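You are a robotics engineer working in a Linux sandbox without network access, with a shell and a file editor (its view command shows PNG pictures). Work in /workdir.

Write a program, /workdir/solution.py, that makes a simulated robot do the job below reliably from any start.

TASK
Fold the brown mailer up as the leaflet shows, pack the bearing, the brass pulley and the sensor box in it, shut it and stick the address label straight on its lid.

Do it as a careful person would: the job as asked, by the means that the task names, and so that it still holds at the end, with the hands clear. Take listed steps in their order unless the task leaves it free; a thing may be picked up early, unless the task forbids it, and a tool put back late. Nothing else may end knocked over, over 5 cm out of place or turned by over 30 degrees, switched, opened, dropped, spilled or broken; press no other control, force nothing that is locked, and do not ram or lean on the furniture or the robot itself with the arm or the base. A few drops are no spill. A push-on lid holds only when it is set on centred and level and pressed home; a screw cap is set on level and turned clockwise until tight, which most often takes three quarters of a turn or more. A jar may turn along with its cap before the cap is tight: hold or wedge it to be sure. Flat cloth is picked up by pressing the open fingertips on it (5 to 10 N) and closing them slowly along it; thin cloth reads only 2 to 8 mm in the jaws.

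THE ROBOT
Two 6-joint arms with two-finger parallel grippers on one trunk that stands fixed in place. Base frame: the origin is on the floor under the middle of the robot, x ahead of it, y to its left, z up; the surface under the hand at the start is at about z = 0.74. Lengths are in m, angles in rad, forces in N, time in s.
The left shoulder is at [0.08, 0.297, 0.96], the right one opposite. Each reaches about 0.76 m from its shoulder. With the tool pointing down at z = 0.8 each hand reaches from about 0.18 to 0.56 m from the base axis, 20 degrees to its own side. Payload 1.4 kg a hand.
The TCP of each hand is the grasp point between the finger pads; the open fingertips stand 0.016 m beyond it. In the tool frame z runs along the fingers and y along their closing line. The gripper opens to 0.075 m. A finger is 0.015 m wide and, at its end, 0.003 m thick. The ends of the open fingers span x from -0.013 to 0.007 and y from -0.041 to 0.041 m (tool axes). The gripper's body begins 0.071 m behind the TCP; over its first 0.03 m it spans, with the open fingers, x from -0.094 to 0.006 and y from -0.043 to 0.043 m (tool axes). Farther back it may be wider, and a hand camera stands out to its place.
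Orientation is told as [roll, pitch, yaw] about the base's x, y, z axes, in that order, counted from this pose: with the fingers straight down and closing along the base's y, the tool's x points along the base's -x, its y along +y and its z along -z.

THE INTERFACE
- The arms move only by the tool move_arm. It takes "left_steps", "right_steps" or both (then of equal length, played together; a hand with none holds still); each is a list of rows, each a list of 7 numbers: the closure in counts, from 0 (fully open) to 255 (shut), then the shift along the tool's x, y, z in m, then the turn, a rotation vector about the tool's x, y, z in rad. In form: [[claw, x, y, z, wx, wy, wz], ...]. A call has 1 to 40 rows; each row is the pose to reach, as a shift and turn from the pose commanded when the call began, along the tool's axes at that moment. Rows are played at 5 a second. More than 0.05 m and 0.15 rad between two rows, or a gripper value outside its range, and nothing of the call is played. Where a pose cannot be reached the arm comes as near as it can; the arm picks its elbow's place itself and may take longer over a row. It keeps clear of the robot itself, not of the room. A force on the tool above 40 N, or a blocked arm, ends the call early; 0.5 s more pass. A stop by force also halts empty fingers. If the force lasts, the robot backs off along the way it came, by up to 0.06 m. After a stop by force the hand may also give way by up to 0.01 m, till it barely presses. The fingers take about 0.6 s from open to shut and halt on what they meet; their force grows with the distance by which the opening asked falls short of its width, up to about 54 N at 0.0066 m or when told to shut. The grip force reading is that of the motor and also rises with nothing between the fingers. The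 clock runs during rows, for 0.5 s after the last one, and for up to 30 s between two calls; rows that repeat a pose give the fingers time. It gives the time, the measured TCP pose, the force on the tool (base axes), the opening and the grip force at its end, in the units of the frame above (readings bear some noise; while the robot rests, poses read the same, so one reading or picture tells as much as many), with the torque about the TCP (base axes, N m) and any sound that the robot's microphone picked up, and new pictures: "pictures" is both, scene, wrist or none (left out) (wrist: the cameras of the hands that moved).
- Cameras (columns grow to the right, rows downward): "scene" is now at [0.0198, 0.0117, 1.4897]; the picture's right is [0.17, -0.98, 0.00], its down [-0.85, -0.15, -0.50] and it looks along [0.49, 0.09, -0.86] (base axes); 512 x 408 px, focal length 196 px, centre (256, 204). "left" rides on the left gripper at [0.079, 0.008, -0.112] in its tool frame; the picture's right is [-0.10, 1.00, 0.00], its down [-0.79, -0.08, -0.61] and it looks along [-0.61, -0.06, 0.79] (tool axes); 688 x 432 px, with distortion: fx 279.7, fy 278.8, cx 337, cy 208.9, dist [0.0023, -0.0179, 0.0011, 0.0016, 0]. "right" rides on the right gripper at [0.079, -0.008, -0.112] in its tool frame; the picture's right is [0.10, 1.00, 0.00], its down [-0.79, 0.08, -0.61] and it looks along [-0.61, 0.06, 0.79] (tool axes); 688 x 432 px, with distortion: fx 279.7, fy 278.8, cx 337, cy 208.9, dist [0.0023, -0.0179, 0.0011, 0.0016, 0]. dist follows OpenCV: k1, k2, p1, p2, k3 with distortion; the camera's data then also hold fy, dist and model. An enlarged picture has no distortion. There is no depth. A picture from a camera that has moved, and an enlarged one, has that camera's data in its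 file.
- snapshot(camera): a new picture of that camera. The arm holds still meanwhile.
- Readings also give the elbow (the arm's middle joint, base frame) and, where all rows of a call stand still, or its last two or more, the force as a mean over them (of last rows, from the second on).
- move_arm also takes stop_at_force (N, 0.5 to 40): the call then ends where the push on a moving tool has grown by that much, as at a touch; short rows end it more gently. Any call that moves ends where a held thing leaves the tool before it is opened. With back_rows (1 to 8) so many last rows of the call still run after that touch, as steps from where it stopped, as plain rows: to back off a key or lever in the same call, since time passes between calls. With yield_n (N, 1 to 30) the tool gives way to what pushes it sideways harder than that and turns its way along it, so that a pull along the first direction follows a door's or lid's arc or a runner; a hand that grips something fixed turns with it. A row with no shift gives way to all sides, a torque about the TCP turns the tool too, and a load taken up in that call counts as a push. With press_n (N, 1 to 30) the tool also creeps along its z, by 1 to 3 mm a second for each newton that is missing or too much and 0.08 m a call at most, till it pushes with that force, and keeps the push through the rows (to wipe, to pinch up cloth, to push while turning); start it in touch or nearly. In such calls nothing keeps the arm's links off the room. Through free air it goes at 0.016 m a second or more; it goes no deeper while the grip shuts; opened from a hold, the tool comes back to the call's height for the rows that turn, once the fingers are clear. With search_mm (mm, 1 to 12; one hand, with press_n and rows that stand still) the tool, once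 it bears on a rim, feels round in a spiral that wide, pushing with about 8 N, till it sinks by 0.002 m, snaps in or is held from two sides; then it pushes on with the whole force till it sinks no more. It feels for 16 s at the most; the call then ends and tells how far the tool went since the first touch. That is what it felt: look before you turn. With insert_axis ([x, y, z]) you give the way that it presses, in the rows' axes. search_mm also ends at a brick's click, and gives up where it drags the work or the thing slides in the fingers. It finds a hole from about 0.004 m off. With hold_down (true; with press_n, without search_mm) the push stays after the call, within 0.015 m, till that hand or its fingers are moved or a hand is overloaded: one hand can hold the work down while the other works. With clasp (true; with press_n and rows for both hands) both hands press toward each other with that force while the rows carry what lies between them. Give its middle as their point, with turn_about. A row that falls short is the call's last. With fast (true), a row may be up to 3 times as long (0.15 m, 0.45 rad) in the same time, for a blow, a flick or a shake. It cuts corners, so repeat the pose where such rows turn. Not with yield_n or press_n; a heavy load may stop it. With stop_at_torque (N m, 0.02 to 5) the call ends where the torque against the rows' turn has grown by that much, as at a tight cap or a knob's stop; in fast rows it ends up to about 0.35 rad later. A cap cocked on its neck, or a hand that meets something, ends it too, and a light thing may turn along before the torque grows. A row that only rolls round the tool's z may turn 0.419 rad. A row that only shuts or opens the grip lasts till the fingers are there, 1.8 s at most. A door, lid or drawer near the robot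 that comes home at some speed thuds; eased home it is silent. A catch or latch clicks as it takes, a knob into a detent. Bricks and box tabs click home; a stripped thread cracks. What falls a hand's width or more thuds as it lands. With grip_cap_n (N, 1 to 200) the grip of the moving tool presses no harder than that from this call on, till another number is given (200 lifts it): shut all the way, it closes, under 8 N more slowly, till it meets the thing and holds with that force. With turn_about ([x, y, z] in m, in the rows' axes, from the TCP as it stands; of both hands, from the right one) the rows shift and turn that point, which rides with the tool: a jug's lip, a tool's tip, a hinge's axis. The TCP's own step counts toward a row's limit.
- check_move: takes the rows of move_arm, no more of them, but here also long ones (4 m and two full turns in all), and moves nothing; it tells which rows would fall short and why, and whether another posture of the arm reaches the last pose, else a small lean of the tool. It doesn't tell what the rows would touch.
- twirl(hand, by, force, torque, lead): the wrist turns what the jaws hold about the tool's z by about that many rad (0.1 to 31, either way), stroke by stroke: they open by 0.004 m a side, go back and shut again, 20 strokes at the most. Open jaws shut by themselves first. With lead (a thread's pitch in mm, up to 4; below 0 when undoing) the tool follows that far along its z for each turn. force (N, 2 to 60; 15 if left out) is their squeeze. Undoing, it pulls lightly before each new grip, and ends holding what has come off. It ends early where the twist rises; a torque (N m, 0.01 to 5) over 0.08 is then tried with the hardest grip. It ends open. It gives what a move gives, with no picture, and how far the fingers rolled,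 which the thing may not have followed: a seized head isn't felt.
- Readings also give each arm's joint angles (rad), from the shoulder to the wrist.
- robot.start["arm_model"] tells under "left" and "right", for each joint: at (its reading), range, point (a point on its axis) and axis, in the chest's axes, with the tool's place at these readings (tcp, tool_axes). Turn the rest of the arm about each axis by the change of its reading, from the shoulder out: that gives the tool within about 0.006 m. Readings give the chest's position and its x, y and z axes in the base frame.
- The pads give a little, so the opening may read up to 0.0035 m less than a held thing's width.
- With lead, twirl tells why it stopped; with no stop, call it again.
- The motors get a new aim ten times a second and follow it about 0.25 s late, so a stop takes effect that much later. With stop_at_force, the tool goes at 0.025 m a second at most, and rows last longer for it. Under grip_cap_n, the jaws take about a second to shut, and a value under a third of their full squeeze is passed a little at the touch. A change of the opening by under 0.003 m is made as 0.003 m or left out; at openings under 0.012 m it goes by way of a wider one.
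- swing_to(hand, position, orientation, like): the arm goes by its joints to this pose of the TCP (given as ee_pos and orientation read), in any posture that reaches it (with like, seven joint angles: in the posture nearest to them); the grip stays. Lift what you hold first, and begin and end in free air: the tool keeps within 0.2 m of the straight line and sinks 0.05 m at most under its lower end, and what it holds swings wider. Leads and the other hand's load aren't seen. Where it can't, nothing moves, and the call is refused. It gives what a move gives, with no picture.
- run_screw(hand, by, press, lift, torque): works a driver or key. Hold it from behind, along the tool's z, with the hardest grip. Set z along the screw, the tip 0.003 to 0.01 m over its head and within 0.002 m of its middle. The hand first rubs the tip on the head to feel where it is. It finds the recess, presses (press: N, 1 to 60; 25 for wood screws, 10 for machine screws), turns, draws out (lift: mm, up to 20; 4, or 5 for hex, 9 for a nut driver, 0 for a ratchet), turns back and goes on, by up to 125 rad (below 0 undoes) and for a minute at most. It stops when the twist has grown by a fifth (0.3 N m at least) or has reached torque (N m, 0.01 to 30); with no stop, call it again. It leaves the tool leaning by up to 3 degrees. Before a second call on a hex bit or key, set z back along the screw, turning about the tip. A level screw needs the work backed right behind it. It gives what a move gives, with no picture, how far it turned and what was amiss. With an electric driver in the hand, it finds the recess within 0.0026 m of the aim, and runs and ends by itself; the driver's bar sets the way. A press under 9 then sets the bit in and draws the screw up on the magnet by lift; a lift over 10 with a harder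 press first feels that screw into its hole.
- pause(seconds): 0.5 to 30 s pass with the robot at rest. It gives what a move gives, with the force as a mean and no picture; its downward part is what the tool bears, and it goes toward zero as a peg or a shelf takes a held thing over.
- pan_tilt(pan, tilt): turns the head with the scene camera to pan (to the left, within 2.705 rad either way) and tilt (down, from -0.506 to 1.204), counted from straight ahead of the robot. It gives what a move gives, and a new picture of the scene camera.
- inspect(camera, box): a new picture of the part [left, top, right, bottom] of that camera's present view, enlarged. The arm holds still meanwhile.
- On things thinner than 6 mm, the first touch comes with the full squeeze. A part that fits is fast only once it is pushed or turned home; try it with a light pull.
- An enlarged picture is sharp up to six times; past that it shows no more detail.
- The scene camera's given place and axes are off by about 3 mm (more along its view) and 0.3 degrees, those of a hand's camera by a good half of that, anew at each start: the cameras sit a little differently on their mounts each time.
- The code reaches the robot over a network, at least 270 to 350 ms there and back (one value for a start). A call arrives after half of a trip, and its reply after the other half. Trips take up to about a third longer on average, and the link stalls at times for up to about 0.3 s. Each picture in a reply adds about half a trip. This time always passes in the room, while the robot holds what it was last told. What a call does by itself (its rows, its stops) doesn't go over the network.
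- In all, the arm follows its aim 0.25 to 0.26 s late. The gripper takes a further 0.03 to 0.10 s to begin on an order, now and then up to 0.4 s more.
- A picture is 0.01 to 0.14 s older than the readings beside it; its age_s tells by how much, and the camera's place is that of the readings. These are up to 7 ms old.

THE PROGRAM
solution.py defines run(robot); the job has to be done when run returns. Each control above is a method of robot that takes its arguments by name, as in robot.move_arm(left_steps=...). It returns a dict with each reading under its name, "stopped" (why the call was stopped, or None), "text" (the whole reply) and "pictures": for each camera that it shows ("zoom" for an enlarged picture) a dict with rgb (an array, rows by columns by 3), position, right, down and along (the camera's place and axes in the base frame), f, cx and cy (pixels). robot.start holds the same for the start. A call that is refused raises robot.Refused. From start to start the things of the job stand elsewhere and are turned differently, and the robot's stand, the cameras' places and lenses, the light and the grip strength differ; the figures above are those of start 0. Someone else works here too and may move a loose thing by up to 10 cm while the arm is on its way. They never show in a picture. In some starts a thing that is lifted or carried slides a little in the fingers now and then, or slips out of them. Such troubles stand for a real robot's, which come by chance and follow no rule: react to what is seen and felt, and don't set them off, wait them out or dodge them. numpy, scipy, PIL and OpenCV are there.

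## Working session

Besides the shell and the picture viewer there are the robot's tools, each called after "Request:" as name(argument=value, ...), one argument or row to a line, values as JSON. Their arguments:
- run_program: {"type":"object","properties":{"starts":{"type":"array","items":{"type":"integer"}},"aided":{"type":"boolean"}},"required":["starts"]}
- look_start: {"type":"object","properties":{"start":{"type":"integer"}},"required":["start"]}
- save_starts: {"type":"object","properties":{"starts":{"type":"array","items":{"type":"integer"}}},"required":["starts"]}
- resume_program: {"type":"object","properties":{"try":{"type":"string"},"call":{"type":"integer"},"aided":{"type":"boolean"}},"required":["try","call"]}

Start 0 reads:
time_s: 0.0
left_ee_pos: [0.2934, 0.2646, 1.025]
left_orientation: [0.007, 0.003, 0.0]
left_ft_force: [-0.7, 0.2, -0.7]
left_moment: [-0.01, 0.0, -0.01]
left_finger_gap: 0.075
left_gripper_force: 0.1
left_joint angles: [0.131, 0.045, 0.0, 1.6, 1.499, 1.576, 0.131]
left_elbow: [0.0912, 0.2959, 1.2241]
right_ee_pos: [0.2725, -0.0222, 0.9549]
right_orientation: [0.012, -0.003, 0.002]
right_ft_force: [0.7, -0.4, 0.3]
right_moment: [-0.01, 0.0, 0.01]
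right_finger_gap: 0.075
right_gripper_force: 0.1
right_joint angles: [0.822, 0.401, 0.0, 1.438, 1.29, 1.564, 0.82]
right_elbow: [0.144, -0.2099, 1.203]
chest position: [-0.0001, -0.0003, 0.9601]
chest axes: [[1.0, 0.0004, 0.0], [-0.0004, 1.0, 0.0], [0.0, 0.0, 1.0]]
head pan, tilt: [0.175, 1.044]
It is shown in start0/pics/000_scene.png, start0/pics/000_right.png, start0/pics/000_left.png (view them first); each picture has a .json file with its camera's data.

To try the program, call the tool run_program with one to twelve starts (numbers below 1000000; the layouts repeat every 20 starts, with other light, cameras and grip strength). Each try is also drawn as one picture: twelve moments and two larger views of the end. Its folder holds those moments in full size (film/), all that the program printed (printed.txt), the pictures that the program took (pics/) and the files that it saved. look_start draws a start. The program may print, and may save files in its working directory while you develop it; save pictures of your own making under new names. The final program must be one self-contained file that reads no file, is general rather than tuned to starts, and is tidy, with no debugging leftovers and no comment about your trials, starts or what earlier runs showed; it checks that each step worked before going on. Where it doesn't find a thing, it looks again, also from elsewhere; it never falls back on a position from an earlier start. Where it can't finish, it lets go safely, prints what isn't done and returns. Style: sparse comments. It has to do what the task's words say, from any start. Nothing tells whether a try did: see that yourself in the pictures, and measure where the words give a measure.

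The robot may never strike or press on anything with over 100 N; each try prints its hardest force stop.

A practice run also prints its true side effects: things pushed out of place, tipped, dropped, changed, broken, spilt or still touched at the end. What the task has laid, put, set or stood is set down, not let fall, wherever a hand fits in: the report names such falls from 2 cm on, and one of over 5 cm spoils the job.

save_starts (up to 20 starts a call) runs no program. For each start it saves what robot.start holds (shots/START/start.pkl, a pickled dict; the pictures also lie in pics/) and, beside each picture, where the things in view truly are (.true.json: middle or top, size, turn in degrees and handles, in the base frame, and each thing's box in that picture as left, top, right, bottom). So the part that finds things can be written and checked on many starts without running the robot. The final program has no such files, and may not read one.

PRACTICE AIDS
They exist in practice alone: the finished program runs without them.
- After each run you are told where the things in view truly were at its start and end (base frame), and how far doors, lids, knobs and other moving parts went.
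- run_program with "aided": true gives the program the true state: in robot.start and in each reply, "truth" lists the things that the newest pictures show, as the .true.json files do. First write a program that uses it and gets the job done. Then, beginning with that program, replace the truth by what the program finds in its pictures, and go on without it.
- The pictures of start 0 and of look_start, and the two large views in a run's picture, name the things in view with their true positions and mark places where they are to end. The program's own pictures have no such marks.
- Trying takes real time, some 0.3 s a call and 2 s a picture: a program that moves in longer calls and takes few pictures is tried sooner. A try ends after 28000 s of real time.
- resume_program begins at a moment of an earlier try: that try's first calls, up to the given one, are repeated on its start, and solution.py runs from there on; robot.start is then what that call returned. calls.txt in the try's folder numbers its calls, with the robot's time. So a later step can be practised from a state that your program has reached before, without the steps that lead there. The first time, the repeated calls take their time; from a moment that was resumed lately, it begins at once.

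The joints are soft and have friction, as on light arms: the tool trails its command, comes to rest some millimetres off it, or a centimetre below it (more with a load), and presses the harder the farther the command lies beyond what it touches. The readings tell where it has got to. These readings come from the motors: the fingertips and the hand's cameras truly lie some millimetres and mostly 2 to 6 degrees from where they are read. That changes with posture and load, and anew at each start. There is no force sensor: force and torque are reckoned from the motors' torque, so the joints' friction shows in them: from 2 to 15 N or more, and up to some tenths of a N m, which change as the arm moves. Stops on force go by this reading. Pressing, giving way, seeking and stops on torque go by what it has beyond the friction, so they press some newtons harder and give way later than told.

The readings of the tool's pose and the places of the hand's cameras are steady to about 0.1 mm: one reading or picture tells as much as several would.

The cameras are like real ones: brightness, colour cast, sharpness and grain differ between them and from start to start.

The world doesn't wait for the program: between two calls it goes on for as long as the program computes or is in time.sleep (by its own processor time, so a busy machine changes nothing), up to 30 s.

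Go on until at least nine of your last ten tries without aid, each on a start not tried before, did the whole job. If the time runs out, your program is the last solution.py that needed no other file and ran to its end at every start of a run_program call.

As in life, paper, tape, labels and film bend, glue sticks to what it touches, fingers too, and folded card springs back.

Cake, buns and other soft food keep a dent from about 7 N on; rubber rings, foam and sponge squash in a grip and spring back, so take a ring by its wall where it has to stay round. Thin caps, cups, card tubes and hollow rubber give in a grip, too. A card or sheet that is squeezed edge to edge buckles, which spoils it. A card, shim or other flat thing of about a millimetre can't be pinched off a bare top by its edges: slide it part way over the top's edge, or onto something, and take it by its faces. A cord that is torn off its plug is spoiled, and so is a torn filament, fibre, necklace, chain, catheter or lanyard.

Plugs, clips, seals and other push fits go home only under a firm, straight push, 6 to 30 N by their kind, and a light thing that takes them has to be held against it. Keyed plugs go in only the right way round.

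```bash
cd /workdir && ls -laR . | head -50 && nproc && free -g && python3 -c "import cv2, scipy, numpy, PIL; print(cv2.__version__, scipy.__version__, numpy.__version__, PIL.__version__)"; python3 --version; pip list 2>/dev/null | head -50
```

```text
.:
total 16
drwxr-xr-x  4 agent agent 4096 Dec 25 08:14 .
drwxr-xr-x 22 root  root  4096 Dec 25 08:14 ..
drwxr-xr-x  2 agent agent 4096 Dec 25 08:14 pics
drwxr-xr-x  3 agent agent 4096 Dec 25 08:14 start0

./pics:
total 8
drwxr-xr-x 2 agent agent 4096 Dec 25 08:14 .
drwxr-xr-x 4 agent agent 4096 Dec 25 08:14 ..

./start0:
total 12
drwxr-xr-x 3 agent agent 4096 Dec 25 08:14 .
drwxr-xr-x 4 agent agent 4096 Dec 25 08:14 ..
drwxr-xr-x 2 agent agent 4096 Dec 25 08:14 pics

./start0/pics:
total 1076
drwxr-xr-x 2 agent agent   4096 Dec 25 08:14 .
drwxr-xr-x 3 agent agent   4096 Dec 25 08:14 ..
-rw-r--r-- 1 agent agent    274 Jan  1  1970 000_left.json
-rw-r--r-- 1 agent agent 414924 Jan  1  1970 000_left.png
-rw-r--r-- 1 agent agent    275 Jan  1  1970 000_right.json
-rw-r--r-- 1 agent agent 359511 Jan  1  1970 000_right.png
-rw-r--r-- 1 agent agent    198 Jan  1  1970 000_scene.json
-rw-r--r-- 1 agent agent 299195 Jan  1  1970 000_scene.png
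2
               total        used        free      shared  buff/cache   available
Mem:               3           0           3           0           0           3
Swap:              0           0           0
4.12.0 1.16.1 2.3.5 12.3.0
Python 3.13.15
```

View /workdir/start0/pics/000_scene.png

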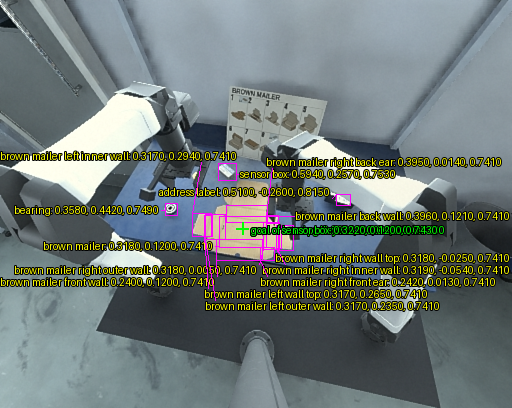

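View /workdir/start0/pics/000_right.png

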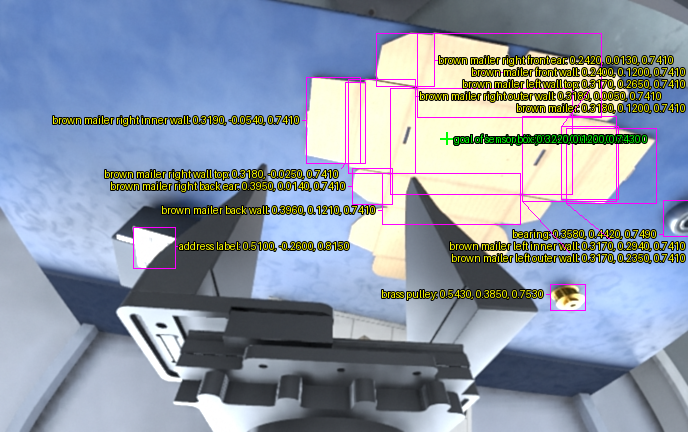

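View /workdir/start0/pics/000_left.png

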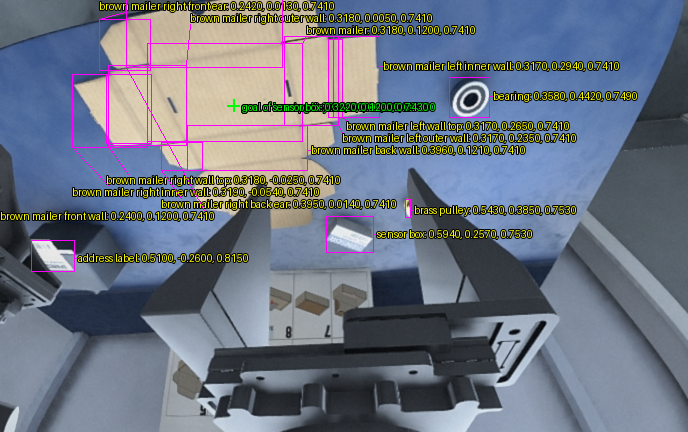

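Request:
save_starts(
  starts=[0,1,2,3,4,5,6,7,8,9,10,11,12,13,14,15,16,17,18,19],
)

```text
shots/0: start.pkl, pics/000_scene.true.json, pics/000_right.true.json, pics/000_left.true.json
shots/1: start.pkl, pics/000_scene.true.json, pics/000_right.true.json, pics/000_left.true.json
shots/2: start.pkl, pics/000_scene.true.json, pics/000_right.true.json, pics/000_left.true.json
shots/3: start.pkl, pics/000_scene.true.json, pics/000_right.true.json, pics/000_left.true.json
shots/4: start.pkl, pics/000_scene.true.json, pics/000_right.true.json, pics/000_left.true.json
shots/5: start.pkl, pics/000_scene.true.json, pics/000_right.true.json, pics/000_left.true.json
shots/6: start.pkl, pics/000_scene.true.json, pics/000_right.true.json, pics/000_left.true.json
shots/7: start.pkl, pics/000_scene.true.json, pics/000_right.true.json, pics/000_left.true.json
shots/8: start.pkl, pics/000_scene.true.json, pics/000_right.true.json, pics/000_left.true.json
shots/9: start.pkl, pics/000_scene.true.json, pics/000_right.true.json, pics/000_left.true.json
shots/10: start.pkl, pics/000_scene.true.json, pics/000_right.true.json, pics/000_left.true.json
shots/11: start.pkl, pics/000_scene.true.json, pics/000_right.true.json, pics/000_left.true.json
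shots/12: start.pkl, pics/000_scene.true.json, pics/000_right.true.json, pics/000_left.true.json
shots/13: start.pkl, pics/000_scene.true.json, pics/000_right.true.json, pics/000_left.true.json
shots/14: start.pkl, pics/000_scene.true.json, pics/000_right.true.json, pics/000_left.true.json
shots/15: start.pkl, pics/000_scene.true.json, pics/000_right.true.json, pics/000_left.true.json
shots/16: start.pkl, pics/000_scene.true.json, pics/000_right.true.json, pics/000_left.true.json
shots/17: start.pkl, pics/000_scene.true.json, pics/000_right.true.json, pics/000_left.true.json
shots/18: start.pkl, pics/000_scene.true.json, pics/000_right.true.json, pics/000_left.true.json
shots/19: start.pkl, pics/000_scene.true.json, pics/000_right.true.json, pics/000_left.true.json
```

```bash
cd /workdir && cat start0/pics/*.json; ls -R shots | head -40
```

```text
{"position": [0.215, 0.271, 1.1377], "right": [0.0954, 0.9955, 0.006], "down": [0.7888, -0.0793, 0.6096], "along": [0.6072, -0.0534, -0.7928], "f": 279.7, "cx": 337.0, "cy": 208.9, "fy": 278.8, "dist": [0.0023, -0.0179, 0.0011, 0.0016, 0], "model": "radial", "age_s": 0.026}{"position": [0.1933, -0.0311, 1.067], "right": [-0.1011, 0.9948, 0.0117], "down": [0.785, 0.0726, 0.6152], "along": [0.6112, 0.0713, -0.7882], "f": 279.7, "cx": 337.0, "cy": 208.9, "fy": 278.8, "dist": [0.0023, -0.0179, 0.0011, 0.0016, 0], "model": "radial", "age_s": 0.052}{"position": [0.0198, 0.0117, 1.4897], "right": [0.1743, -0.9847, 0.0], "down": [-0.8513, -0.1507, -0.5026], "along": [0.4949, 0.0876, -0.8645], "f": 196.3, "cx": 256.0, "cy": 204.0, "age_s": 0.047}shots:
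0
1
10
11
12
13
14
15
16
17
18
19
2
3
4
5
6
7
8
9

shots/0:
pics
start.pkl

shots/0/pics:
000_left.json
000_left.png
000_left.true.json
000_right.json
000_right.png
000_right.true.json
000_scene.json
000_scene.png
000_scene.true.json

shots/1:
pics
start.pkl
```

```bash
cd /workdir && python3 -c "
import json,pickle
for t in json.load(open('shots/0/pics/000_scene.true.json')): print(t)
s=pickle.load(open('shots/0/start.pkl','rb'))
for k,v in s.items():
    if k!='pictures': print(k, ':', v)
print({k:list(v.keys()) for k,v in s['pictures'].items()})
"
```

```text
time_s
things
stopped : None
text : time_s: 0.0
left_ee_pos: [0.2934, 0.2646, 1.025]
left_orientation: [0.007, 0.003, 0.0]
left_ft_force: [-0.7, 0.2, -0.7]
left_moment: [-0.01, 0.0, -0.01]
left_finger_gap: 0.075
left_gripper_force: 0.1
left_joint angles: [0.131, 0.045, 0.0, 1.6, 1.499, 1.576, 0.131]
left_elbow: [0.0912, 0.2959, 1.2241]
right_ee_pos: [0.2725, -0.0222, 0.9549]
right_orientation: [0.012, -0.003, 0.002]
right_ft_force: [0.7, -0.4, 0.3]
right_moment: [-0.01, 0.0, 0.01]
right_finger_gap: 0.075
right_gripper_force: 0.1
right_joint angles: [0.822, 0.401, 0.0, 1.438, 1.29, 1.564, 0.82]
right_elbow: [0.144, -0.2099, 1.203]
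chest position: [-0.0001, -0.0003, 0.9601]
chest axes: [[1.0, 0.0004, 0.0], [-0.0004, 1.0, 0.0], [0.0, 0.0, 1.0]]
head pan, tilt: [0.175, 1.044]
time_s : 0.0
left_ee_pos : [0.2934, 0.2646, 1.025]
left_orientation : [0.007, 0.003, 0.0]
left_ft_force : [-0.7, 0.2, -0.7]
left_moment : [-0.01, 0.0, -0.01]
left_finger_gap : 0.075
left_gripper_force : 0.1
left_joint angles : [0.131, 0.045, 0.0, 1.6, 1.499, 1.576, 0.131]
left_elbow : [0.0912, 0.2959, 1.2241]
right_ee_pos : [0.2725, -0.0222, 0.9549]
right_orientation : [0.012, -0.003, 0.002]
right_ft_force : [0.7, -0.4, 0.3]
right_moment : [-0.01, 0.0, 0.01]
right_finger_gap : 0.075
right_gripper_force : 0.1
right_joint angles : [0.822, 0.401, 0.0, 1.438, 1.29, 1.564, 0.82]
right_elbow : [0.144, -0.2099, 1.203]
chest position : [-0.0001, -0.0003, 0.9601]
chest axes : [[1.0, 0.0004, 0.0], [-0.0004, 1.0, 0.0], [0.0, 0.0, 1.0]]
head pan, tilt : [0.175, 1.044]
arm_model : {'left': {'at': [0.13073, 0.04485, 0.0, 1.60117, 1.49924, 1.57673, 0.1309], 'range': [[-2.58309, 3.01942], [-1.53589, 2.05949], [0.0, 0.0], [0.03491, 3.05433], [-1.53589, 1.53589], [0.03491, 3.10669], [-2.05949, 2.05949]], 'point': [[0.06, 0.3, -0.0409], [0.0798, 0.2974, 0.0], [0.0798, 0.2974, 0.0], [0.0915, 0.2958, 0.2637], [0.3382, 0.2634, 0.3052], [0.3771, 0.2583, 0.231], [0.3379, 0.2637, 0.1959]], 'axis': [[0.0, 0.0, -1.0], [0.1304, 0.9915, 0.0], [0.0, 0.0, 0.0], [0.1304, 0.9915, 0.0], [0.1304, 0.9915, 0.0], [0.9915, -0.1304, -0.0036], [0.0028, -0.0064, 1.0]], 'slides': [False, False, False, False, False, False, False], 'tcp': [0.2935, 0.2645, 0.065], 'tool_axes': [[-1.0, -0.0001, 0.0028], [-0.0001, 1.0, 0.0064], [-0.0028, 0.0064, -1.0]]}, 'right': {'at': [0.82222, 0.4023, 0.0, 1.4385, 1.29015, 1.56451, 0.82048], 'range': [[-2.58309, 3.01942], [-1.53589, 2.05949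], [0.0, 0.0], [0.03491, 3.05433], [-1.53589, 1.53589], [0.03491, 3.10669], [-2.05949, 2.05949]], 'point': [[0.06, -0.3, -0.0409], [0.0736, -0.2853, 0.0], [0.0736, -0.2853, 0.0], [0.1439, -0.2096, 0.2429], [0.3155, -0.0249, 0.2354], [0.343, 0.0046, 0.1618], [0.3162, -0.0239, 0.1261]], 'axis': [[0.0, 0.0, 1.0], [-0.7327, 0.6806, 0.0], [0.0, 0.0, 0.0], [-0.7327, 0.6806, 0.0], [-0.7327, 0.6806, 0.0], [-0.6806, -0.7326, -0.0106], [0.0027, 0.012, -0.9999]], 'slides': [False, False, False, False, False, False, False], 'tcp': [0.2725, -0.0224, -0.005], 'tool_axes': [[-1.0, -0.0017, -0.0027], [-0.0018, 0.9999, 0.012], [0.0027, 0.012, -0.9999]]}}
{'scene': ['position', 'right', 'down', 'along', 'f', 'cx', 'cy', 'age_s', 'rgb'], 'right': ['position', 'right', 'down', 'along', 'f', 'cx', 'cy', 'fy', 'dist', 'model', 'age_s', 'rgb'], 'left': ['position', 'right', 'down', 'along', 'f', 'cx', 'cy', 'fy', 'dist', 'model', 'age_s', 'rgb']}
```

Request:
look_start(
  start=1,
)

```text
time_s: 0.0
left_ee_pos: [0.2898, 0.165, 0.9777]
left_orientation: [-0.002, 0.005, 0.002]
left_ft_force: [-0.8, -1.0, -0.6]
left_moment: [0.0, 0.0, 0.01]
left_finger_gap: 0.0749
left_gripper_force: 0.0
left_joint angles: [0.456, 0.129, 0.0, 1.698, 1.318, 1.566, 0.457]
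left_elbow: [0.1088, 0.276, 1.2221]
right_ee_pos: [0.3216, -0.0884, 0.9545]
right_orientation: [0.005, 0.002, 0.0]
right_ft_force: [0.1, -0.2, 0.0]
right_moment: [0.02, 0.01, 0.01]
right_finger_gap: 0.0749
right_gripper_force: 0.2
right_joint angles: [0.604, 0.386, 0.0, 1.463, 1.29, 1.566, 0.604]
right_elbow: [0.158, -0.232, 1.205]
chest position: [-0.0, 0.0, 0.9602]
chest axes: [[1.0, 0.0, 0.0], [0.0, 1.0, 0.0], [0.0, 0.0, 1.0]]
head pan, tilt: [-0.272, 1.061]
pictures: runs/002_start1/pics/000_scene.png, runs/002_start1/pics/000_right.png, runs/002_start1/pics/000_left.png
```

```bash
cd /workdir && python3 -c "
import json,pickle
for t in json.load(open('shots/0/pics/000_scene.true.json'))['things']: print(t)
print()
for i in range(20):
    d={}
    for c in ['scene','left','right']:
        for t in json.load(open(f'shots/{i}/pics/000_{c}.true.json'))['things']: d[t['name']]=t
    print(i)
    for k,t in d.items():
        if k.startswith('brown mailer ') and 'lid' not in k: continue
        print('   ',{a:b for a,b in t.items() if a!='box'})
"
python3 -c "
from PIL import Image
W=Image.new('RGB',(512*4,408*3))
for i in range(12):
    W.paste(Image.open(f'/workdir/shots/{i}/pics/000_scene.png'),(512*(i%4),408*(i//4)))
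W.save('/tmp/m.png')
"
```

```text
{'name': 'brown mailer', 'centre': [0.318, 0.12, 0.741], 'size': [0.176, 0.103, 0.003], 'yaw': -90.0, 'tilt': 0, 'foot_top_z': [0.74, 0.743], 'box': [219, 216, 266, 247]}
{'name': 'bearing', 'centre': [0.358, 0.442, 0.749], 'size': [0.047, 0.047, 0.018], 'yaw': 113.0, 'tilt': 0, 'foot_top_z': [0.74, 0.758], 'box': [165, 203, 177, 215]}
{'name': 'brown mailer inside', 'top': [0.322, 0.12, 0.743], 'size': [0.132, 0.076], 'yaw': -90.0}
{'name': 'brass pulley', 'centre': [0.543, 0.385, 0.753], 'size': [0.042, 0.042, 0.026], 'yaw': -2.0, 'tilt': 0, 'foot_top_z': [0.74, 0.766]}
{'name': 'sensor box', 'centre': [0.594, 0.257, 0.753], 'size': [0.078, 0.044, 0.026], 'yaw': -125.0, 'tilt': 0, 'foot_top_z': [0.74, 0.766], 'box': [218, 163, 236, 180]}
{'name': 'address label', 'centre': [0.51, -0.26, 0.815], 'size': [0.052, 0.078, 0.0], 'yaw': -101.0, 'tilt': 0, 'foot_top_z': [0.815, 0.816], 'box': [336, 194, 350, 205]}
{'name': 'brown mailer right wall top', 'centre': [0.318, -0.025, 0.741], 'moves': 'turns', 'axis': [-1.0, -0.01, 0.0], 'pivot': [0.318, -0.021, 0.741], 'now': -0.0, 'shut_open': [90.0, 0.0], 'box': [276, 225, 281, 248]}
{'name': 'brown mailer right inner wall', 'centre': [0.319, -0.054, 0.741], 'handles': [[0.319, -0.072, 0.741]], 'moves': 'turns', 'axis': [-1.0, -0.01, 0.0], 'pivot': [0.318, -0.028, 0.741], 'now': -0.0, 'shut_open': [90.0, 0.0], 'box': [278, 225, 293, 250]}
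{'name': 'brown mailer right outer wall', 'centre': [0.318, 0.005, 0.741], 'moves': 'turns', 'axis': [-1.0, -0.01, 0.0], 'pivot': [0.318, 0.032, 0.741], 'now': -0.0, 'shut_open': [90.0, 0.0], 'box': [263, 222, 279, 249]}
{'name': 'brown mailer right front ear', 'centre': [0.242, 0.013, 0.741], 'handles': [[0.246, -0.004, 0.741]], 'moves': 'turns', 'axis': [-1.0, -0.01, 0.0], 'pivot': [0.239, 0.035, 0.741], 'now': -0.0, 'shut_open': [90.0, 0.0], 'box': [260, 247, 274, 260]}
{'name': 'brown mailer right back ear', 'centre': [0.395, 0.014, 0.741], 'handles': [[0.391, -0.004, 0.741]], 'moves': 'turns', 'axis': [-1.0, -0.01, 0.0], 'pivot': [0.397, 0.036, 0.741], 'now': 0.0, 'shut_open': [90.0, 0.0], 'box': [266, 215, 278, 223]}
{'name': 'brown mailer front wall', 'centre': [0.24, 0.12, 0.741], 'moves': 'turns', 'axis': [-0.01, 1.0, 0.0], 'pivot': [0.266, 0.12, 0.741], 'now': 0.0, 'shut_open': [90.0, 0.0], 'box': [216, 239, 262, 260]}
{'name': 'brown mailer left wall top', 'centre': [0.317, 0.265, 0.741], 'moves': 'turns', 'axis': [1.0, 0.01, 0.0], 'pivot': [0.317, 0.262, 0.741], 'now': -0.0, 'shut_open': [90.0, 0.0], 'box': [204, 215, 212, 236]}
{'name': 'brown mailer left inner wall', 'centre': [0.317, 0.294, 0.741], 'handles': [[0.316, 0.313, 0.741]], 'moves': 'turns', 'axis': [1.0, 0.01, 0.0], 'pivot': [0.317, 0.268, 0.741], 'now': -0.0, 'shut_open': [90.0, 0.0], 'box': [192, 213, 211, 236]}
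{'name': 'brown mailer left outer wall', 'centre': [0.317, 0.235, 0.741], 'moves': 'turns', 'axis': [1.0, 0.01, 0.0], 'pivot': [0.317, 0.209, 0.741], 'now': -0.0, 'shut_open': [90.0, 0.0], 'box': [205, 214, 225, 239]}
{'name': 'brown mailer back wall', 'centre': [0.396, 0.121, 0.741], 'moves': 'turns', 'axis': [0.01, -1.0, 0.0], 'pivot': [0.369, 0.121, 0.741], 'now': -0.0, 'shut_open': [90.0, 0.0], 'box': [226, 205, 267, 222]}

0
    {'name': 'brown mailer', 'centre': [0.318, 0.12, 0.741], 'size': [0.176, 0.103, 0.003], 'yaw': -90.0, 'tilt': 0, 'foot_top_z': [0.74, 0.743]}
    {'name': 'bearing', 'centre': [0.358, 0.442, 0.749], 'size': [0.047, 0.047, 0.018], 'yaw': 113.0, 'tilt': 0, 'foot_top_z': [0.74, 0.758]}
    {'name': 'brass pulley', 'centre': [0.543, 0.385, 0.753], 'size': [0.042, 0.042, 0.026], 'yaw': -2.0, 'tilt': 0, 'foot_top_z': [0.74, 0.766]}
    {'name': 'sensor box', 'centre': [0.594, 0.257, 0.753], 'size': [0.078, 0.044, 0.026], 'yaw': -125.0, 'tilt': 0, 'foot_top_z': [0.74, 0.766]}
    {'name': 'address label', 'centre': [0.51, -0.26, 0.815], 'size': [0.052, 0.078, 0.0], 'yaw': -101.0, 'tilt': 0, 'foot_top_z': [0.815, 0.816]}
1
    {'name': 'brown mailer', 'centre': [0.371, -0.027, 0.741], 'size': [0.176, 0.103, 0.003], 'yaw': -99.0, 'tilt': 0, 'foot_top_z': [0.74, 0.743]}
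    {'name': 'bearing', 'centre': [0.399, 0.262, 0.749], 'size': [0.047, 0.047, 0.018], 'yaw': -117.0, 'tilt': 0, 'foot_top_z': [0.74, 0.758]}
    {'name': 'brass pulley', 'centre': [0.486, 0.278, 0.753], 'size': [0.042, 0.042, 0.026], 'yaw': -111.0, 'tilt': 0, 'foot_top_z': [0.74, 0.766]}
    {'name': 'sensor box', 'centre': [0.547, 0.114, 0.753], 'size': [0.078, 0.044, 0.026], 'yaw': 149.0, 'tilt': 0, 'foot_top_z': [0.74, 0.766]}
    {'name': 'address label', 'centre': [0.46, -0.329, 0.815], 'size': [0.052, 0.078, 0.0], 'yaw': -91.0, 'tilt': 0, 'foot_top_z': [0.815, 0.816]}
2
    {'name': 'brown mailer', 'centre': [0.414, 0.084, 0.741], 'size': [0.176, 0.103, 0.003], 'yaw': 118.0, 'tilt': 0, 'foot_top_z': [0.74, 0.743]}
    {'name': 'bearing', 'centre': [0.618, 0.146, 0.749], 'size': [0.047, 0.047, 0.018], 'yaw': 36.0, 'tilt': 0, 'foot_top_z': [0.74, 0.758]}
    {'name': 'brass pulley', 'centre': [0.481, 0.24, 0.753], 'size': [0.042, 0.042, 0.026], 'yaw': -58.0, 'tilt': 0, 'foot_top_z': [0.74, 0.766]}
    {'name': 'sensor box', 'centre': [0.449, 0.342, 0.753], 'size': [0.078, 0.044, 0.026], 'yaw': 84.0, 'tilt': 0, 'foot_top_z': [0.74, 0.766]}
    {'name': 'address label', 'centre': [0.565, -0.356, 0.815], 'size': [0.052, 0.078, 0.0], 'yaw': -106.0, 'tilt': 0, 'foot_top_z': [0.815, 0.816]}
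    {'name': 'brown mailer lid', 'centre': [0.278, 0.011, 0.741], 'moves': 'turns', 'axis': [-0.48, 0.88, 0.0], 'pivot': [0.322, 0.035, 0.741], 'now': -0.0, 'shut_open': [90.0, 0.0]}
    {'name': 'brown mailer left lid wing', 'centre': [0.323, -0.074, 0.741], 'handles': [[0.322, -0.094, 0.741]], 'moves': 'turns', 'axis': [-0.88, -0.48, 0.0], 'pivot': [0.316, -0.056, 0.741], 'now': 0.0, 'shut_open': [90.0, 0.0]}
    {'name': 'brown mailer right lid wing', 'centre': [0.232, 0.095, 0.741], 'handles': [[0.214, 0.105, 0.741]], 'moves': 'turns', 'axis': [0.88, 0.48, 0.0], 'pivot': [0.243, 0.079, 0.741], 'now': 0.0, 'shut_open': [90.0, 0.0]}
3
    {'name': 'brown mailer', 'centre': [0.346, 0.071, 0.741], 'size': [0.176, 0.103, 0.003], 'yaw': -114.0, 'tilt': 0, 'foot_top_z': [0.74, 0.743]}
    {'name': 'bearing', 'centre': [0.549, 0.307, 0.749], 'size': [0.047, 0.047, 0.018], 'yaw': -101.0, 'tilt': 0, 'foot_top_z': [0.74, 0.758]}
    {'name': 'brass pulley', 'centre': [0.403, 0.308, 0.753], 'size': [0.042, 0.042, 0.026], 'yaw': -56.0, 'tilt': 0, 'foot_top_z': [0.74, 0.766]}
    {'name': 'sensor box', 'centre': [0.528, 0.426, 0.753], 'size': [0.078, 0.044, 0.026], 'yaw': 89.0, 'tilt': 0, 'foot_top_z': [0.74, 0.766]}
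    {'name': 'address label', 'centre': [0.527, -0.271, 0.815], 'size': [0.052, 0.078, 0.0], 'yaw': -124.0, 'tilt': 0, 'foot_top_z': [0.815, 0.816]}
    {'name': 'brown mailer right lid wing', 'centre': [0.449, -0.08, 0.741], 'handles': [[0.452, -0.1, 0.741]], 'moves': 'turns', 'axis': [-0.91, 0.41, 0.0], 'pivot': [0.454, -0.061, 0.741], 'now': 0.0, 'shut_open': [90.0, 0.0]}
    {'name': 'brown mailer lid', 'centre': [0.487, 0.008, 0.741], 'moves': 'turns', 'axis': [-0.41, -0.91, 0.0], 'pivot': [0.442, 0.029, 0.741], 'now': -0.0, 'shut_open': [90.0, 0.0]}
4
    {'name': 'brown mailer', 'centre': [0.414, 0.144, 0.741], 'size': [0.176, 0.103, 0.003], 'yaw': -146.0, 'tilt': 0, 'foot_top_z': [0.74, 0.743]}
    {'name': 'bearing', 'centre': [0.24, 0.222, 0.749], 'size': [0.047, 0.047, 0.018], 'yaw': 39.0, 'tilt': 0, 'foot_top_z': [0.74, 0.758]}
    {'name': 'brass pulley', 'centre': [0.338, 0.364, 0.753], 'size': [0.042, 0.042, 0.026], 'yaw': -146.0, 'tilt': 0, 'foot_top_z': [0.74, 0.766]}
    {'name': 'sensor box', 'centre': [0.463, 0.383, 0.753], 'size': [0.078, 0.044, 0.026], 'yaw': -165.0, 'tilt': 0, 'foot_top_z': [0.74, 0.766]}
    {'name': 'address label', 'centre': [0.395, -0.251, 0.815], 'size': [0.052, 0.078, 0.0], 'yaw': -87.0, 'tilt': 0, 'foot_top_z': [0.815, 0.816]}
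    {'name': 'brown mailer right lid wing', 'centre': [0.422, -0.038, 0.741], 'handles': [[0.414, -0.056, 0.741]], 'moves': 'turns', 'axis': [-0.56, 0.83, 0.0], 'pivot': [0.436, -0.025, 0.741], 'now': 0.0, 'shut_open': [90.0, 0.0]}
    {'name': 'brown mailer lid', 'centre': [0.501, 0.017, 0.741], 'moves': 'turns', 'axis': [-0.83, -0.56, 0.0], 'pivot': [0.473, 0.058, 0.741], 'now': -0.0, 'shut_open': [90.0, 0.0]}
5
    {'name': 'brown mailer', 'centre': [0.458, -0.097, 0.741], 'size': [0.176, 0.103, 0.003], 'yaw': -55.0, 'tilt': 0, 'foot_top_z': [0.74, 0.743]}
    {'name': 'bearing', 'centre': [0.674, 0.143, 0.749], 'size': [0.047, 0.047, 0.018], 'yaw': -14.0, 'tilt': 0, 'foot_top_z': [0.74, 0.758]}
    {'name': 'brass pulley', 'centre': [0.557, 0.192, 0.753], 'size': [0.042, 0.042, 0.026], 'yaw': 25.0, 'tilt': 0, 'foot_top_z': [0.74, 0.766]}
    {'name': 'sensor box', 'centre': [0.469, 0.202, 0.753], 'size': [0.078, 0.044, 0.026], 'yaw': -81.0, 'tilt': 0, 'foot_top_z': [0.74, 0.766]}
    {'name': 'address label', 'centre': [0.599, -0.495, 0.815], 'size': [0.052, 0.078, 0.0], 'yaw': -60.0, 'tilt': 0, 'foot_top_z': [0.815, 0.816]}
6
    {'name': 'brown mailer', 'centre': [0.325, -0.153, 0.741], 'size': [0.176, 0.103, 0.003], 'yaw': -30.0, 'tilt': 0, 'foot_top_z': [0.74, 0.743]}
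    {'name': 'bearing', 'centre': [0.208, 0.188, 0.749], 'size': [0.047, 0.047, 0.018], 'yaw': -131.0, 'tilt': 0, 'foot_top_z': [0.74, 0.758]}
    {'name': 'brass pulley', 'centre': [0.488, 0.132, 0.753], 'size': [0.042, 0.042, 0.026], 'yaw': 132.0, 'tilt': 0, 'foot_top_z': [0.74, 0.766]}
    {'name': 'sensor box', 'centre': [0.344, 0.209, 0.753], 'size': [0.078, 0.044, 0.026], 'yaw': -94.0, 'tilt': 0, 'foot_top_z': [0.74, 0.766]}
    {'name': 'address label', 'centre': [0.289, -0.435, 0.815], 'size': [0.052, 0.078, 0.0], 'yaw': -121.0, 'tilt': 0, 'foot_top_z': [0.815, 0.816]}
    {'name': 'brown mailer left lid wing', 'centre': [0.32, 0.029, 0.741], 'handles': [[0.311, 0.047, 0.741]], 'moves': 'turns', 'axis': [0.5, 0.86, 0.0], 'pivot': [0.336, 0.017, 0.741], 'now': 0.0, 'shut_open': [90.0, 0.0]}
7
    {'name': 'brown mailer', 'centre': [0.345, -0.092, 0.741], 'size': [0.176, 0.103, 0.003], 'yaw': 57.0, 'tilt': 0, 'foot_top_z': [0.74, 0.743]}
    {'name': 'bearing', 'centre': [0.296, 0.19, 0.749], 'size': [0.047, 0.047, 0.018], 'yaw': 116.0, 'tilt': 0, 'foot_top_z': [0.74, 0.758]}
    {'name': 'brass pulley', 'centre': [0.367, 0.323, 0.753], 'size': [0.042, 0.042, 0.026], 'yaw': -43.0, 'tilt': 0, 'foot_top_z': [0.74, 0.766]}
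    {'name': 'sensor box', 'centre': [0.546, 0.284, 0.753], 'size': [0.078, 0.044, 0.026], 'yaw': 143.0, 'tilt': 0, 'foot_top_z': [0.74, 0.766]}
    {'name': 'address label', 'centre': [0.501, -0.348, 0.815], 'size': [0.052, 0.078, 0.0], 'yaw': -125.0, 'tilt': 0, 'foot_top_z': [0.815, 0.816]}
    {'name': 'brown mailer lid', 'centre': [0.215, -0.009, 0.741], 'moves': 'turns', 'axis': [0.54, 0.84, 0.0], 'pivot': [0.257, -0.036, 0.741], 'now': -0.0, 'shut_open': [90.0, 0.0]}
    {'name': 'brown mailer left lid wing', 'centre': [0.162, -0.089, 0.741], 'handles': [[0.144, -0.098, 0.741]], 'moves': 'turns', 'axis': [-0.84, 0.54, 0.0], 'pivot': [0.175, -0.074, 0.741], 'now': 0.0, 'shut_open': [90.0, 0.0]}
8
    {'name': 'brown mailer', 'centre': [0.468, -0.035, 0.741], 'size': [0.176, 0.103, 0.003], 'yaw': -59.0, 'tilt': 0, 'foot_top_z': [0.74, 0.743]}
    {'name': 'bearing', 'centre': [0.593, 0.189, 0.749], 'size': [0.047, 0.047, 0.018], 'yaw': -46.0, 'tilt': 0, 'foot_top_z': [0.74, 0.758]}
    {'name': 'brass pulley', 'centre': [0.581, 0.311, 0.753], 'size': [0.042, 0.042, 0.026], 'yaw': 48.0, 'tilt': 0, 'foot_top_z': [0.74, 0.766]}
    {'name': 'sensor box', 'centre': [0.689, 0.276, 0.753], 'size': [0.078, 0.044, 0.026], 'yaw': -101.0, 'tilt': 0, 'foot_top_z': [0.74, 0.766]}
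    {'name': 'address label', 'centre': [0.571, -0.355, 0.815], 'size': [0.052, 0.078, 0.0], 'yaw': -59.0, 'tilt': 0, 'foot_top_z': [0.815, 0.816]}
9
    {'name': 'brown mailer', 'centre': [0.269, -0.191, 0.741], 'size': [0.176, 0.103, 0.003], 'yaw': -70.0, 'tilt': 0, 'foot_top_z': [0.74, 0.743]}
    {'name': 'bearing', 'centre': [0.401, 0.04, 0.749], 'size': [0.047, 0.047, 0.018], 'yaw': -127.0, 'tilt': 0, 'foot_top_z': [0.74, 0.758]}
    {'name': 'brass pulley', 'centre': [0.376, 0.17, 0.753], 'size': [0.042, 0.042, 0.026], 'yaw': -142.0, 'tilt': 0, 'foot_top_z': [0.74, 0.766]}
    {'name': 'sensor box', 'centre': [0.233, 0.256, 0.753], 'size': [0.078, 0.044, 0.026], 'yaw': -110.0, 'tilt': 0, 'foot_top_z': [0.74, 0.766]}
    {'name': 'address label', 'centre': [0.443, -0.44, 0.815], 'size': [0.052, 0.078, 0.0], 'yaw': -113.0, 'tilt': 0, 'foot_top_z': [0.815, 0.816]}
10
    {'name': 'brown mailer', 'centre': [0.374, 0.086, 0.741], 'size': [0.176, 0.103, 0.003], 'yaw': 124.0, 'tilt': 0, 'foot_top_z': [0.74, 0.743]}
    {'name': 'bearing', 'centre': [0.56, 0.428, 0.749], 'size': [0.047, 0.047, 0.018], 'yaw': -11.0, 'tilt': 0, 'foot_top_z': [0.74, 0.758]}
    {'name': 'brass pulley', 'centre': [0.284, 0.304, 0.753], 'size': [0.042, 0.042, 0.026], 'yaw': 104.0, 'tilt': 0, 'foot_top_z': [0.74, 0.766]}
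    {'name': 'sensor box', 'centre': [0.511, 0.253, 0.753], 'size': [0.078, 0.044, 0.026], 'yaw': -22.0, 'tilt': 0, 'foot_top_z': [0.74, 0.766]}
    {'name': 'address label', 'centre': [0.566, -0.249, 0.815], 'size': [0.052, 0.078, 0.0], 'yaw': -115.0, 'tilt': 0, 'foot_top_z': [0.815, 0.816]}
    {'name': 'brown mailer lid', 'centre': [0.246, -0.001, 0.741], 'moves': 'turns', 'axis': [-0.56, 0.83, 0.0], 'pivot': [0.287, 0.027, 0.741], 'now': -0.0, 'shut_open': [90.0, 0.0]}
    {'name': 'brown mailer left lid wing', 'centre': [0.3, -0.081, 0.741], 'handles': [[0.3, -0.101, 0.741]], 'moves': 'turns', 'axis': [-0.83, -0.56, 0.0], 'pivot': [0.291, -0.063, 0.741], 'now': 0.0, 'shut_open': [90.0, 0.0]}
    {'name': 'brown mailer right lid wing', 'centre': [0.191, 0.078, 0.741], 'handles': [[0.173, 0.086, 0.741]], 'moves': 'turns', 'axis': [0.83, 0.56, 0.0], 'pivot': [0.204, 0.064, 0.741], 'now': 0.0, 'shut_open': [90.0, 0.0]}
11
    {'name': 'brown mailer', 'centre': [0.337, -0.068, 0.741], 'size': [0.176, 0.103, 0.003], 'yaw': -50.0, 'tilt': 0, 'foot_top_z': [0.74, 0.743]}
    {'name': 'bearing', 'centre': [0.559, 0.181, 0.749], 'size': [0.047, 0.047, 0.018], 'yaw': -95.0, 'tilt': 0, 'foot_top_z': [0.74, 0.758]}
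    {'name': 'brass pulley', 'centre': [0.466, 0.296, 0.753], 'size': [0.042, 0.042, 0.026], 'yaw': 82.0, 'tilt': 0, 'foot_top_z': [0.74, 0.766]}
    {'name': 'sensor box', 'centre': [0.289, 0.284, 0.753], 'size': [0.078, 0.044, 0.026], 'yaw': -6.0, 'tilt': 0, 'foot_top_z': [0.74, 0.766]}
    {'name': 'address label', 'centre': [0.537, -0.418, 0.815], 'size': [0.052, 0.078, 0.0], 'yaw': -69.0, 'tilt': 0, 'foot_top_z': [0.815, 0.816]}
12
    {'name': 'brown mailer', 'centre': [0.537, -0.116, 0.741], 'size': [0.176, 0.103, 0.003], 'yaw': 108.0, 'tilt': 0, 'foot_top_z': [0.74, 0.743]}
    {'name': 'bearing', 'centre': [0.319, 0.286, 0.749], 'size': [0.047, 0.047, 0.018], 'yaw': 115.0, 'tilt': 0, 'foot_top_z': [0.74, 0.758]}
    {'name': 'brass pulley', 'centre': [0.33, 0.053, 0.753], 'size': [0.042, 0.042, 0.026], 'yaw': 26.0, 'tilt': 0, 'foot_top_z': [0.74, 0.766]}
    {'name': 'sensor box', 'centre': [0.347, 0.17, 0.753], 'size': [0.078, 0.044, 0.026], 'yaw': 17.0, 'tilt': 0, 'foot_top_z': [0.74, 0.766]}
    {'name': 'address label', 'centre': [0.369, -0.385, 0.815], 'size': [0.052, 0.078, 0.0], 'yaw': -101.0, 'tilt': 0, 'foot_top_z': [0.815, 0.816]}
    {'name': 'brown mailer right lid wing', 'centre': [0.359, -0.073, 0.741], 'handles': [[0.344, -0.06, 0.741]], 'moves': 'turns', 'axis': [0.95, 0.31, 0.0], 'pivot': [0.367, -0.091, 0.741], 'now': 0.0, 'shut_open': [90.0, 0.0]}
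    {'name': 'brown mailer lid', 'centre': [0.39, -0.164, 0.741], 'moves': 'turns', 'axis': [-0.31, 0.95, 0.0], 'pivot': [0.437, -0.149, 0.741], 'now': -0.0, 'shut_open': [90.0, 0.0]}
    {'name': 'brown mailer left lid wing', 'centre': [0.419, -0.256, 0.741], 'handles': [[0.414, -0.275, 0.741]], 'moves': 'turns', 'axis': [-0.95, -0.31, 0.0], 'pivot': [0.416, -0.237, 0.741], 'now': 0.0, 'shut_open': [90.0, 0.0]}
13
    {'name': 'brown mailer', 'centre': [0.419, 0.065, 0.741], 'size': [0.176, 0.103, 0.003], 'yaw': 71.0, 'tilt': 0, 'foot_top_z': [0.74, 0.743]}
    {'name': 'bearing', 'centre': [0.544, 0.304, 0.749], 'size': [0.047, 0.047, 0.018], 'yaw': -10.0, 'tilt': 0, 'foot_top_z': [0.74, 0.758]}
    {'name': 'brass pulley', 'centre': [0.537, 0.387, 0.753], 'size': [0.042, 0.042, 0.026], 'yaw': 76.0, 'tilt': 0, 'foot_top_z': [0.74, 0.766]}
    {'name': 'sensor box', 'centre': [0.458, 0.334, 0.753], 'size': [0.078, 0.044, 0.026], 'yaw': 86.0, 'tilt': 0, 'foot_top_z': [0.74, 0.766]}
    {'name': 'address label', 'centre': [0.375, -0.265, 0.815], 'size': [0.052, 0.078, 0.0], 'yaw': -124.0, 'tilt': 0, 'foot_top_z': [0.815, 0.816]}
    {'name': 'label feeder', 'centre': [0.412, -0.29, 0.777], 'size': [0.12, 0.118, 0.075], 'yaw': -124.0, 'tilt': 0, 'foot_top_z': [0.74, 0.815]}
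    {'name': 'brown mailer right lid wing', 'centre': [0.303, 0.205, 0.741], 'handles': [[0.298, 0.224, 0.741]], 'moves': 'turns', 'axis': [0.95, -0.32, 0.0], 'pivot': [0.299, 0.186, 0.741], 'now': 0.0, 'shut_open': [90.0, 0.0]}
14
    {'name': 'brown mailer', 'centre': [0.405, 0.072, 0.741], 'size': [0.176, 0.103, 0.003], 'yaw': -100.0, 'tilt': 0, 'foot_top_z': [0.74, 0.743]}
    {'name': 'bearing', 'centre': [0.554, 0.196, 0.749], 'size': [0.047, 0.047, 0.018], 'yaw': 71.0, 'tilt': 0, 'foot_top_z': [0.74, 0.758]}
    {'name': 'brass pulley', 'centre': [0.652, 0.13, 0.753], 'size': [0.042, 0.042, 0.026], 'yaw': -85.0, 'tilt': 0, 'foot_top_z': [0.74, 0.766]}
    {'name': 'sensor box', 'centre': [0.675, 0.307, 0.753], 'size': [0.078, 0.044, 0.026], 'yaw': -151.0, 'tilt': 0, 'foot_top_z': [0.74, 0.766]}
    {'name': 'address label', 'centre': [0.631, -0.308, 0.815], 'size': [0.052, 0.078, 0.0], 'yaw': -91.0, 'tilt': 0, 'foot_top_z': [0.815, 0.816]}
    {'name': 'brown mailer right lid wing', 'centre': [0.541, -0.05, 0.741], 'handles': [[0.549, -0.069, 0.741]], 'moves': 'turns', 'axis': [-0.98, 0.18, 0.0], 'pivot': [0.542, -0.031, 0.741], 'now': 0.0, 'shut_open': [90.0, 0.0]}
    {'name': 'brown mailer lid', 'centre': [0.557, 0.044, 0.741], 'moves': 'turns', 'axis': [-0.18, -0.98, 0.0], 'pivot': [0.508, 0.053, 0.741], 'now': -0.0, 'shut_open': [90.0, 0.0]}
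15
    {'name': 'brown mailer', 'centre': [0.376, -0.045, 0.741], 'size': [0.176, 0.103, 0.003], 'yaw': -72.0, 'tilt': 0, 'foot_top_z': [0.74, 0.743]}
    {'name': 'bearing', 'centre': [0.571, 0.165, 0.749], 'size': [0.047, 0.047, 0.018], 'yaw': -95.0, 'tilt': 0, 'foot_top_z': [0.74, 0.758]}
    {'name': 'brass pulley', 'centre': [0.432, 0.278, 0.753], 'size': [0.042, 0.042, 0.026], 'yaw': -55.0, 'tilt': 0, 'foot_top_z': [0.74, 0.766]}
    {'name': 'sensor box', 'centre': [0.386, 0.443, 0.753], 'size': [0.078, 0.044, 0.026], 'yaw': 29.0, 'tilt': 0, 'foot_top_z': [0.74, 0.766]}
    {'name': 'address label', 'centre': [0.444, -0.347, 0.815], 'size': [0.052, 0.078, 0.0], 'yaw': -67.0, 'tilt': 0, 'foot_top_z': [0.815, 0.816]}
    {'name': 'brown mailer left lid wing', 'centre': [0.495, 0.095, 0.741], 'handles': [[0.5, 0.114, 0.741]], 'moves': 'turns', 'axis': [0.95, 0.31, 0.0], 'pivot': [0.498, 0.076, 0.741], 'now': 0.0, 'shut_open': [90.0, 0.0]}
16
    {'name': 'brown mailer', 'centre': [0.447, 0.128, 0.741], 'size': [0.176, 0.103, 0.003], 'yaw': 160.0, 'tilt': 0, 'foot_top_z': [0.74, 0.743]}
    {'name': 'bearing', 'centre': [0.312, 0.413, 0.749], 'size': [0.047, 0.047, 0.018], 'yaw': 55.0, 'tilt': 0, 'foot_top_z': [0.74, 0.758]}
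    {'name': 'brass pulley', 'centre': [0.397, 0.369, 0.753], 'size': [0.042, 0.042, 0.026], 'yaw': -112.0, 'tilt': 0, 'foot_top_z': [0.74, 0.766]}
    {'name': 'sensor box', 'centre': [0.495, 0.354, 0.753], 'size': [0.078, 0.044, 0.026], 'yaw': -60.0, 'tilt': 0, 'foot_top_z': [0.74, 0.766]}
    {'name': 'address label', 'centre': [0.407, -0.206, 0.815], 'size': [0.052, 0.078, 0.0], 'yaw': -123.0, 'tilt': 0, 'foot_top_z': [0.815, 0.816]}
    {'name': 'brown mailer right lid wing', 'centre': [0.303, 0.015, 0.741], 'handles': [[0.283, 0.011, 0.741]], 'moves': 'turns', 'axis': [0.35, 0.94, 0.0], 'pivot': [0.322, 0.011, 0.741], 'now': 0.0, 'shut_open': [90.0, 0.0]}
    {'name': 'brown mailer lid', 'centre': [0.393, -0.017, 0.741], 'moves': 'turns', 'axis': [-0.94, 0.35, 0.0], 'pivot': [0.411, 0.03, 0.741], 'now': -0.0, 'shut_open': [90.0, 0.0]}
    {'name': 'brown mailer left lid wing', 'centre': [0.483, -0.051, 0.741], 'handles': [[0.495, -0.067, 0.741]], 'moves': 'turns', 'axis': [-0.35, -0.94, 0.0], 'pivot': [0.466, -0.042, 0.741], 'now': 0.0, 'shut_open': [90.0, 0.0]}
17
    {'name': 'brown mailer', 'centre': [0.459, -0.06, 0.741], 'size': [0.176, 0.103, 0.003], 'yaw': -116.0, 'tilt': 0, 'foot_top_z': [0.74, 0.743]}
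    {'name': 'bearing', 'centre': [0.401, 0.122, 0.749], 'size': [0.047, 0.047, 0.018], 'yaw': -140.0, 'tilt': 0, 'foot_top_z': [0.74, 0.758]}
    {'name': 'brass pulley', 'centre': [0.635, 0.004, 0.753], 'size': [0.042, 0.042, 0.026], 'yaw': -34.0, 'tilt': 0, 'foot_top_z': [0.74, 0.766]}
    {'name': 'sensor box', 'centre': [0.509, 0.178, 0.753], 'size': [0.078, 0.044, 0.026], 'yaw': -152.0, 'tilt': 0, 'foot_top_z': [0.74, 0.766]}
    {'name': 'address label', 'centre': [0.421, -0.449, 0.815], 'size': [0.052, 0.078, 0.0], 'yaw': -119.0, 'tilt': 0, 'foot_top_z': [0.815, 0.816]}
    {'name': 'brown mailer right lid wing', 'centre': [0.557, -0.214, 0.741], 'handles': [[0.559, -0.234, 0.741]], 'moves': 'turns', 'axis': [-0.9, 0.44, 0.0], 'pivot': [0.563, -0.196, 0.741], 'now': 0.0, 'shut_open': [90.0, 0.0]}
18
    {'name': 'brown mailer', 'centre': [0.463, -0.136, 0.741], 'size': [0.176, 0.103, 0.003], 'yaw': -98.0, 'tilt': 0, 'foot_top_z': [0.74, 0.743]}
    {'name': 'bearing', 'centre': [0.497, 0.151, 0.749], 'size': [0.047, 0.047, 0.018], 'yaw': 111.0, 'tilt': 0, 'foot_top_z': [0.74, 0.758]}
    {'name': 'brass pulley', 'centre': [0.304, 0.092, 0.753], 'size': [0.042, 0.042, 0.026], 'yaw': -101.0, 'tilt': 0, 'foot_top_z': [0.74, 0.766]}
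    {'name': 'sensor box', 'centre': [0.448, 0.278, 0.753], 'size': [0.078, 0.044, 0.026], 'yaw': -25.0, 'tilt': 0, 'foot_top_z': [0.74, 0.766]}
    {'name': 'address label', 'centre': [0.414, -0.437, 0.815], 'size': [0.052, 0.078, 0.0], 'yaw': -114.0, 'tilt': 0, 'foot_top_z': [0.815, 0.816]}
19
    {'name': 'brown mailer', 'centre': [0.434, -0.057, 0.741], 'size': [0.176, 0.103, 0.003], 'yaw': -99.0, 'tilt': 0, 'foot_top_z': [0.74, 0.743]}
    {'name': 'bearing', 'centre': [0.551, 0.275, 0.749], 'size': [0.047, 0.047, 0.018], 'yaw': 12.0, 'tilt': 0, 'foot_top_z': [0.74, 0.758]}
    {'name': 'brass pulley', 'centre': [0.432, 0.259, 0.753], 'size': [0.042, 0.042, 0.026], 'yaw': -34.0, 'tilt': 0, 'foot_top_z': [0.74, 0.766]}
    {'name': 'sensor box', 'centre': [0.557, 0.128, 0.753], 'size': [0.078, 0.044, 0.026], 'yaw': 171.0, 'tilt': 0, 'foot_top_z': [0.74, 0.766]}
    {'name': 'address label', 'centre': [0.53, -0.34, 0.815], 'size': [0.052, 0.078, 0.0], 'yaw': -106.0, 'tilt': 0, 'foot_top_z': [0.815, 0.816]}
```

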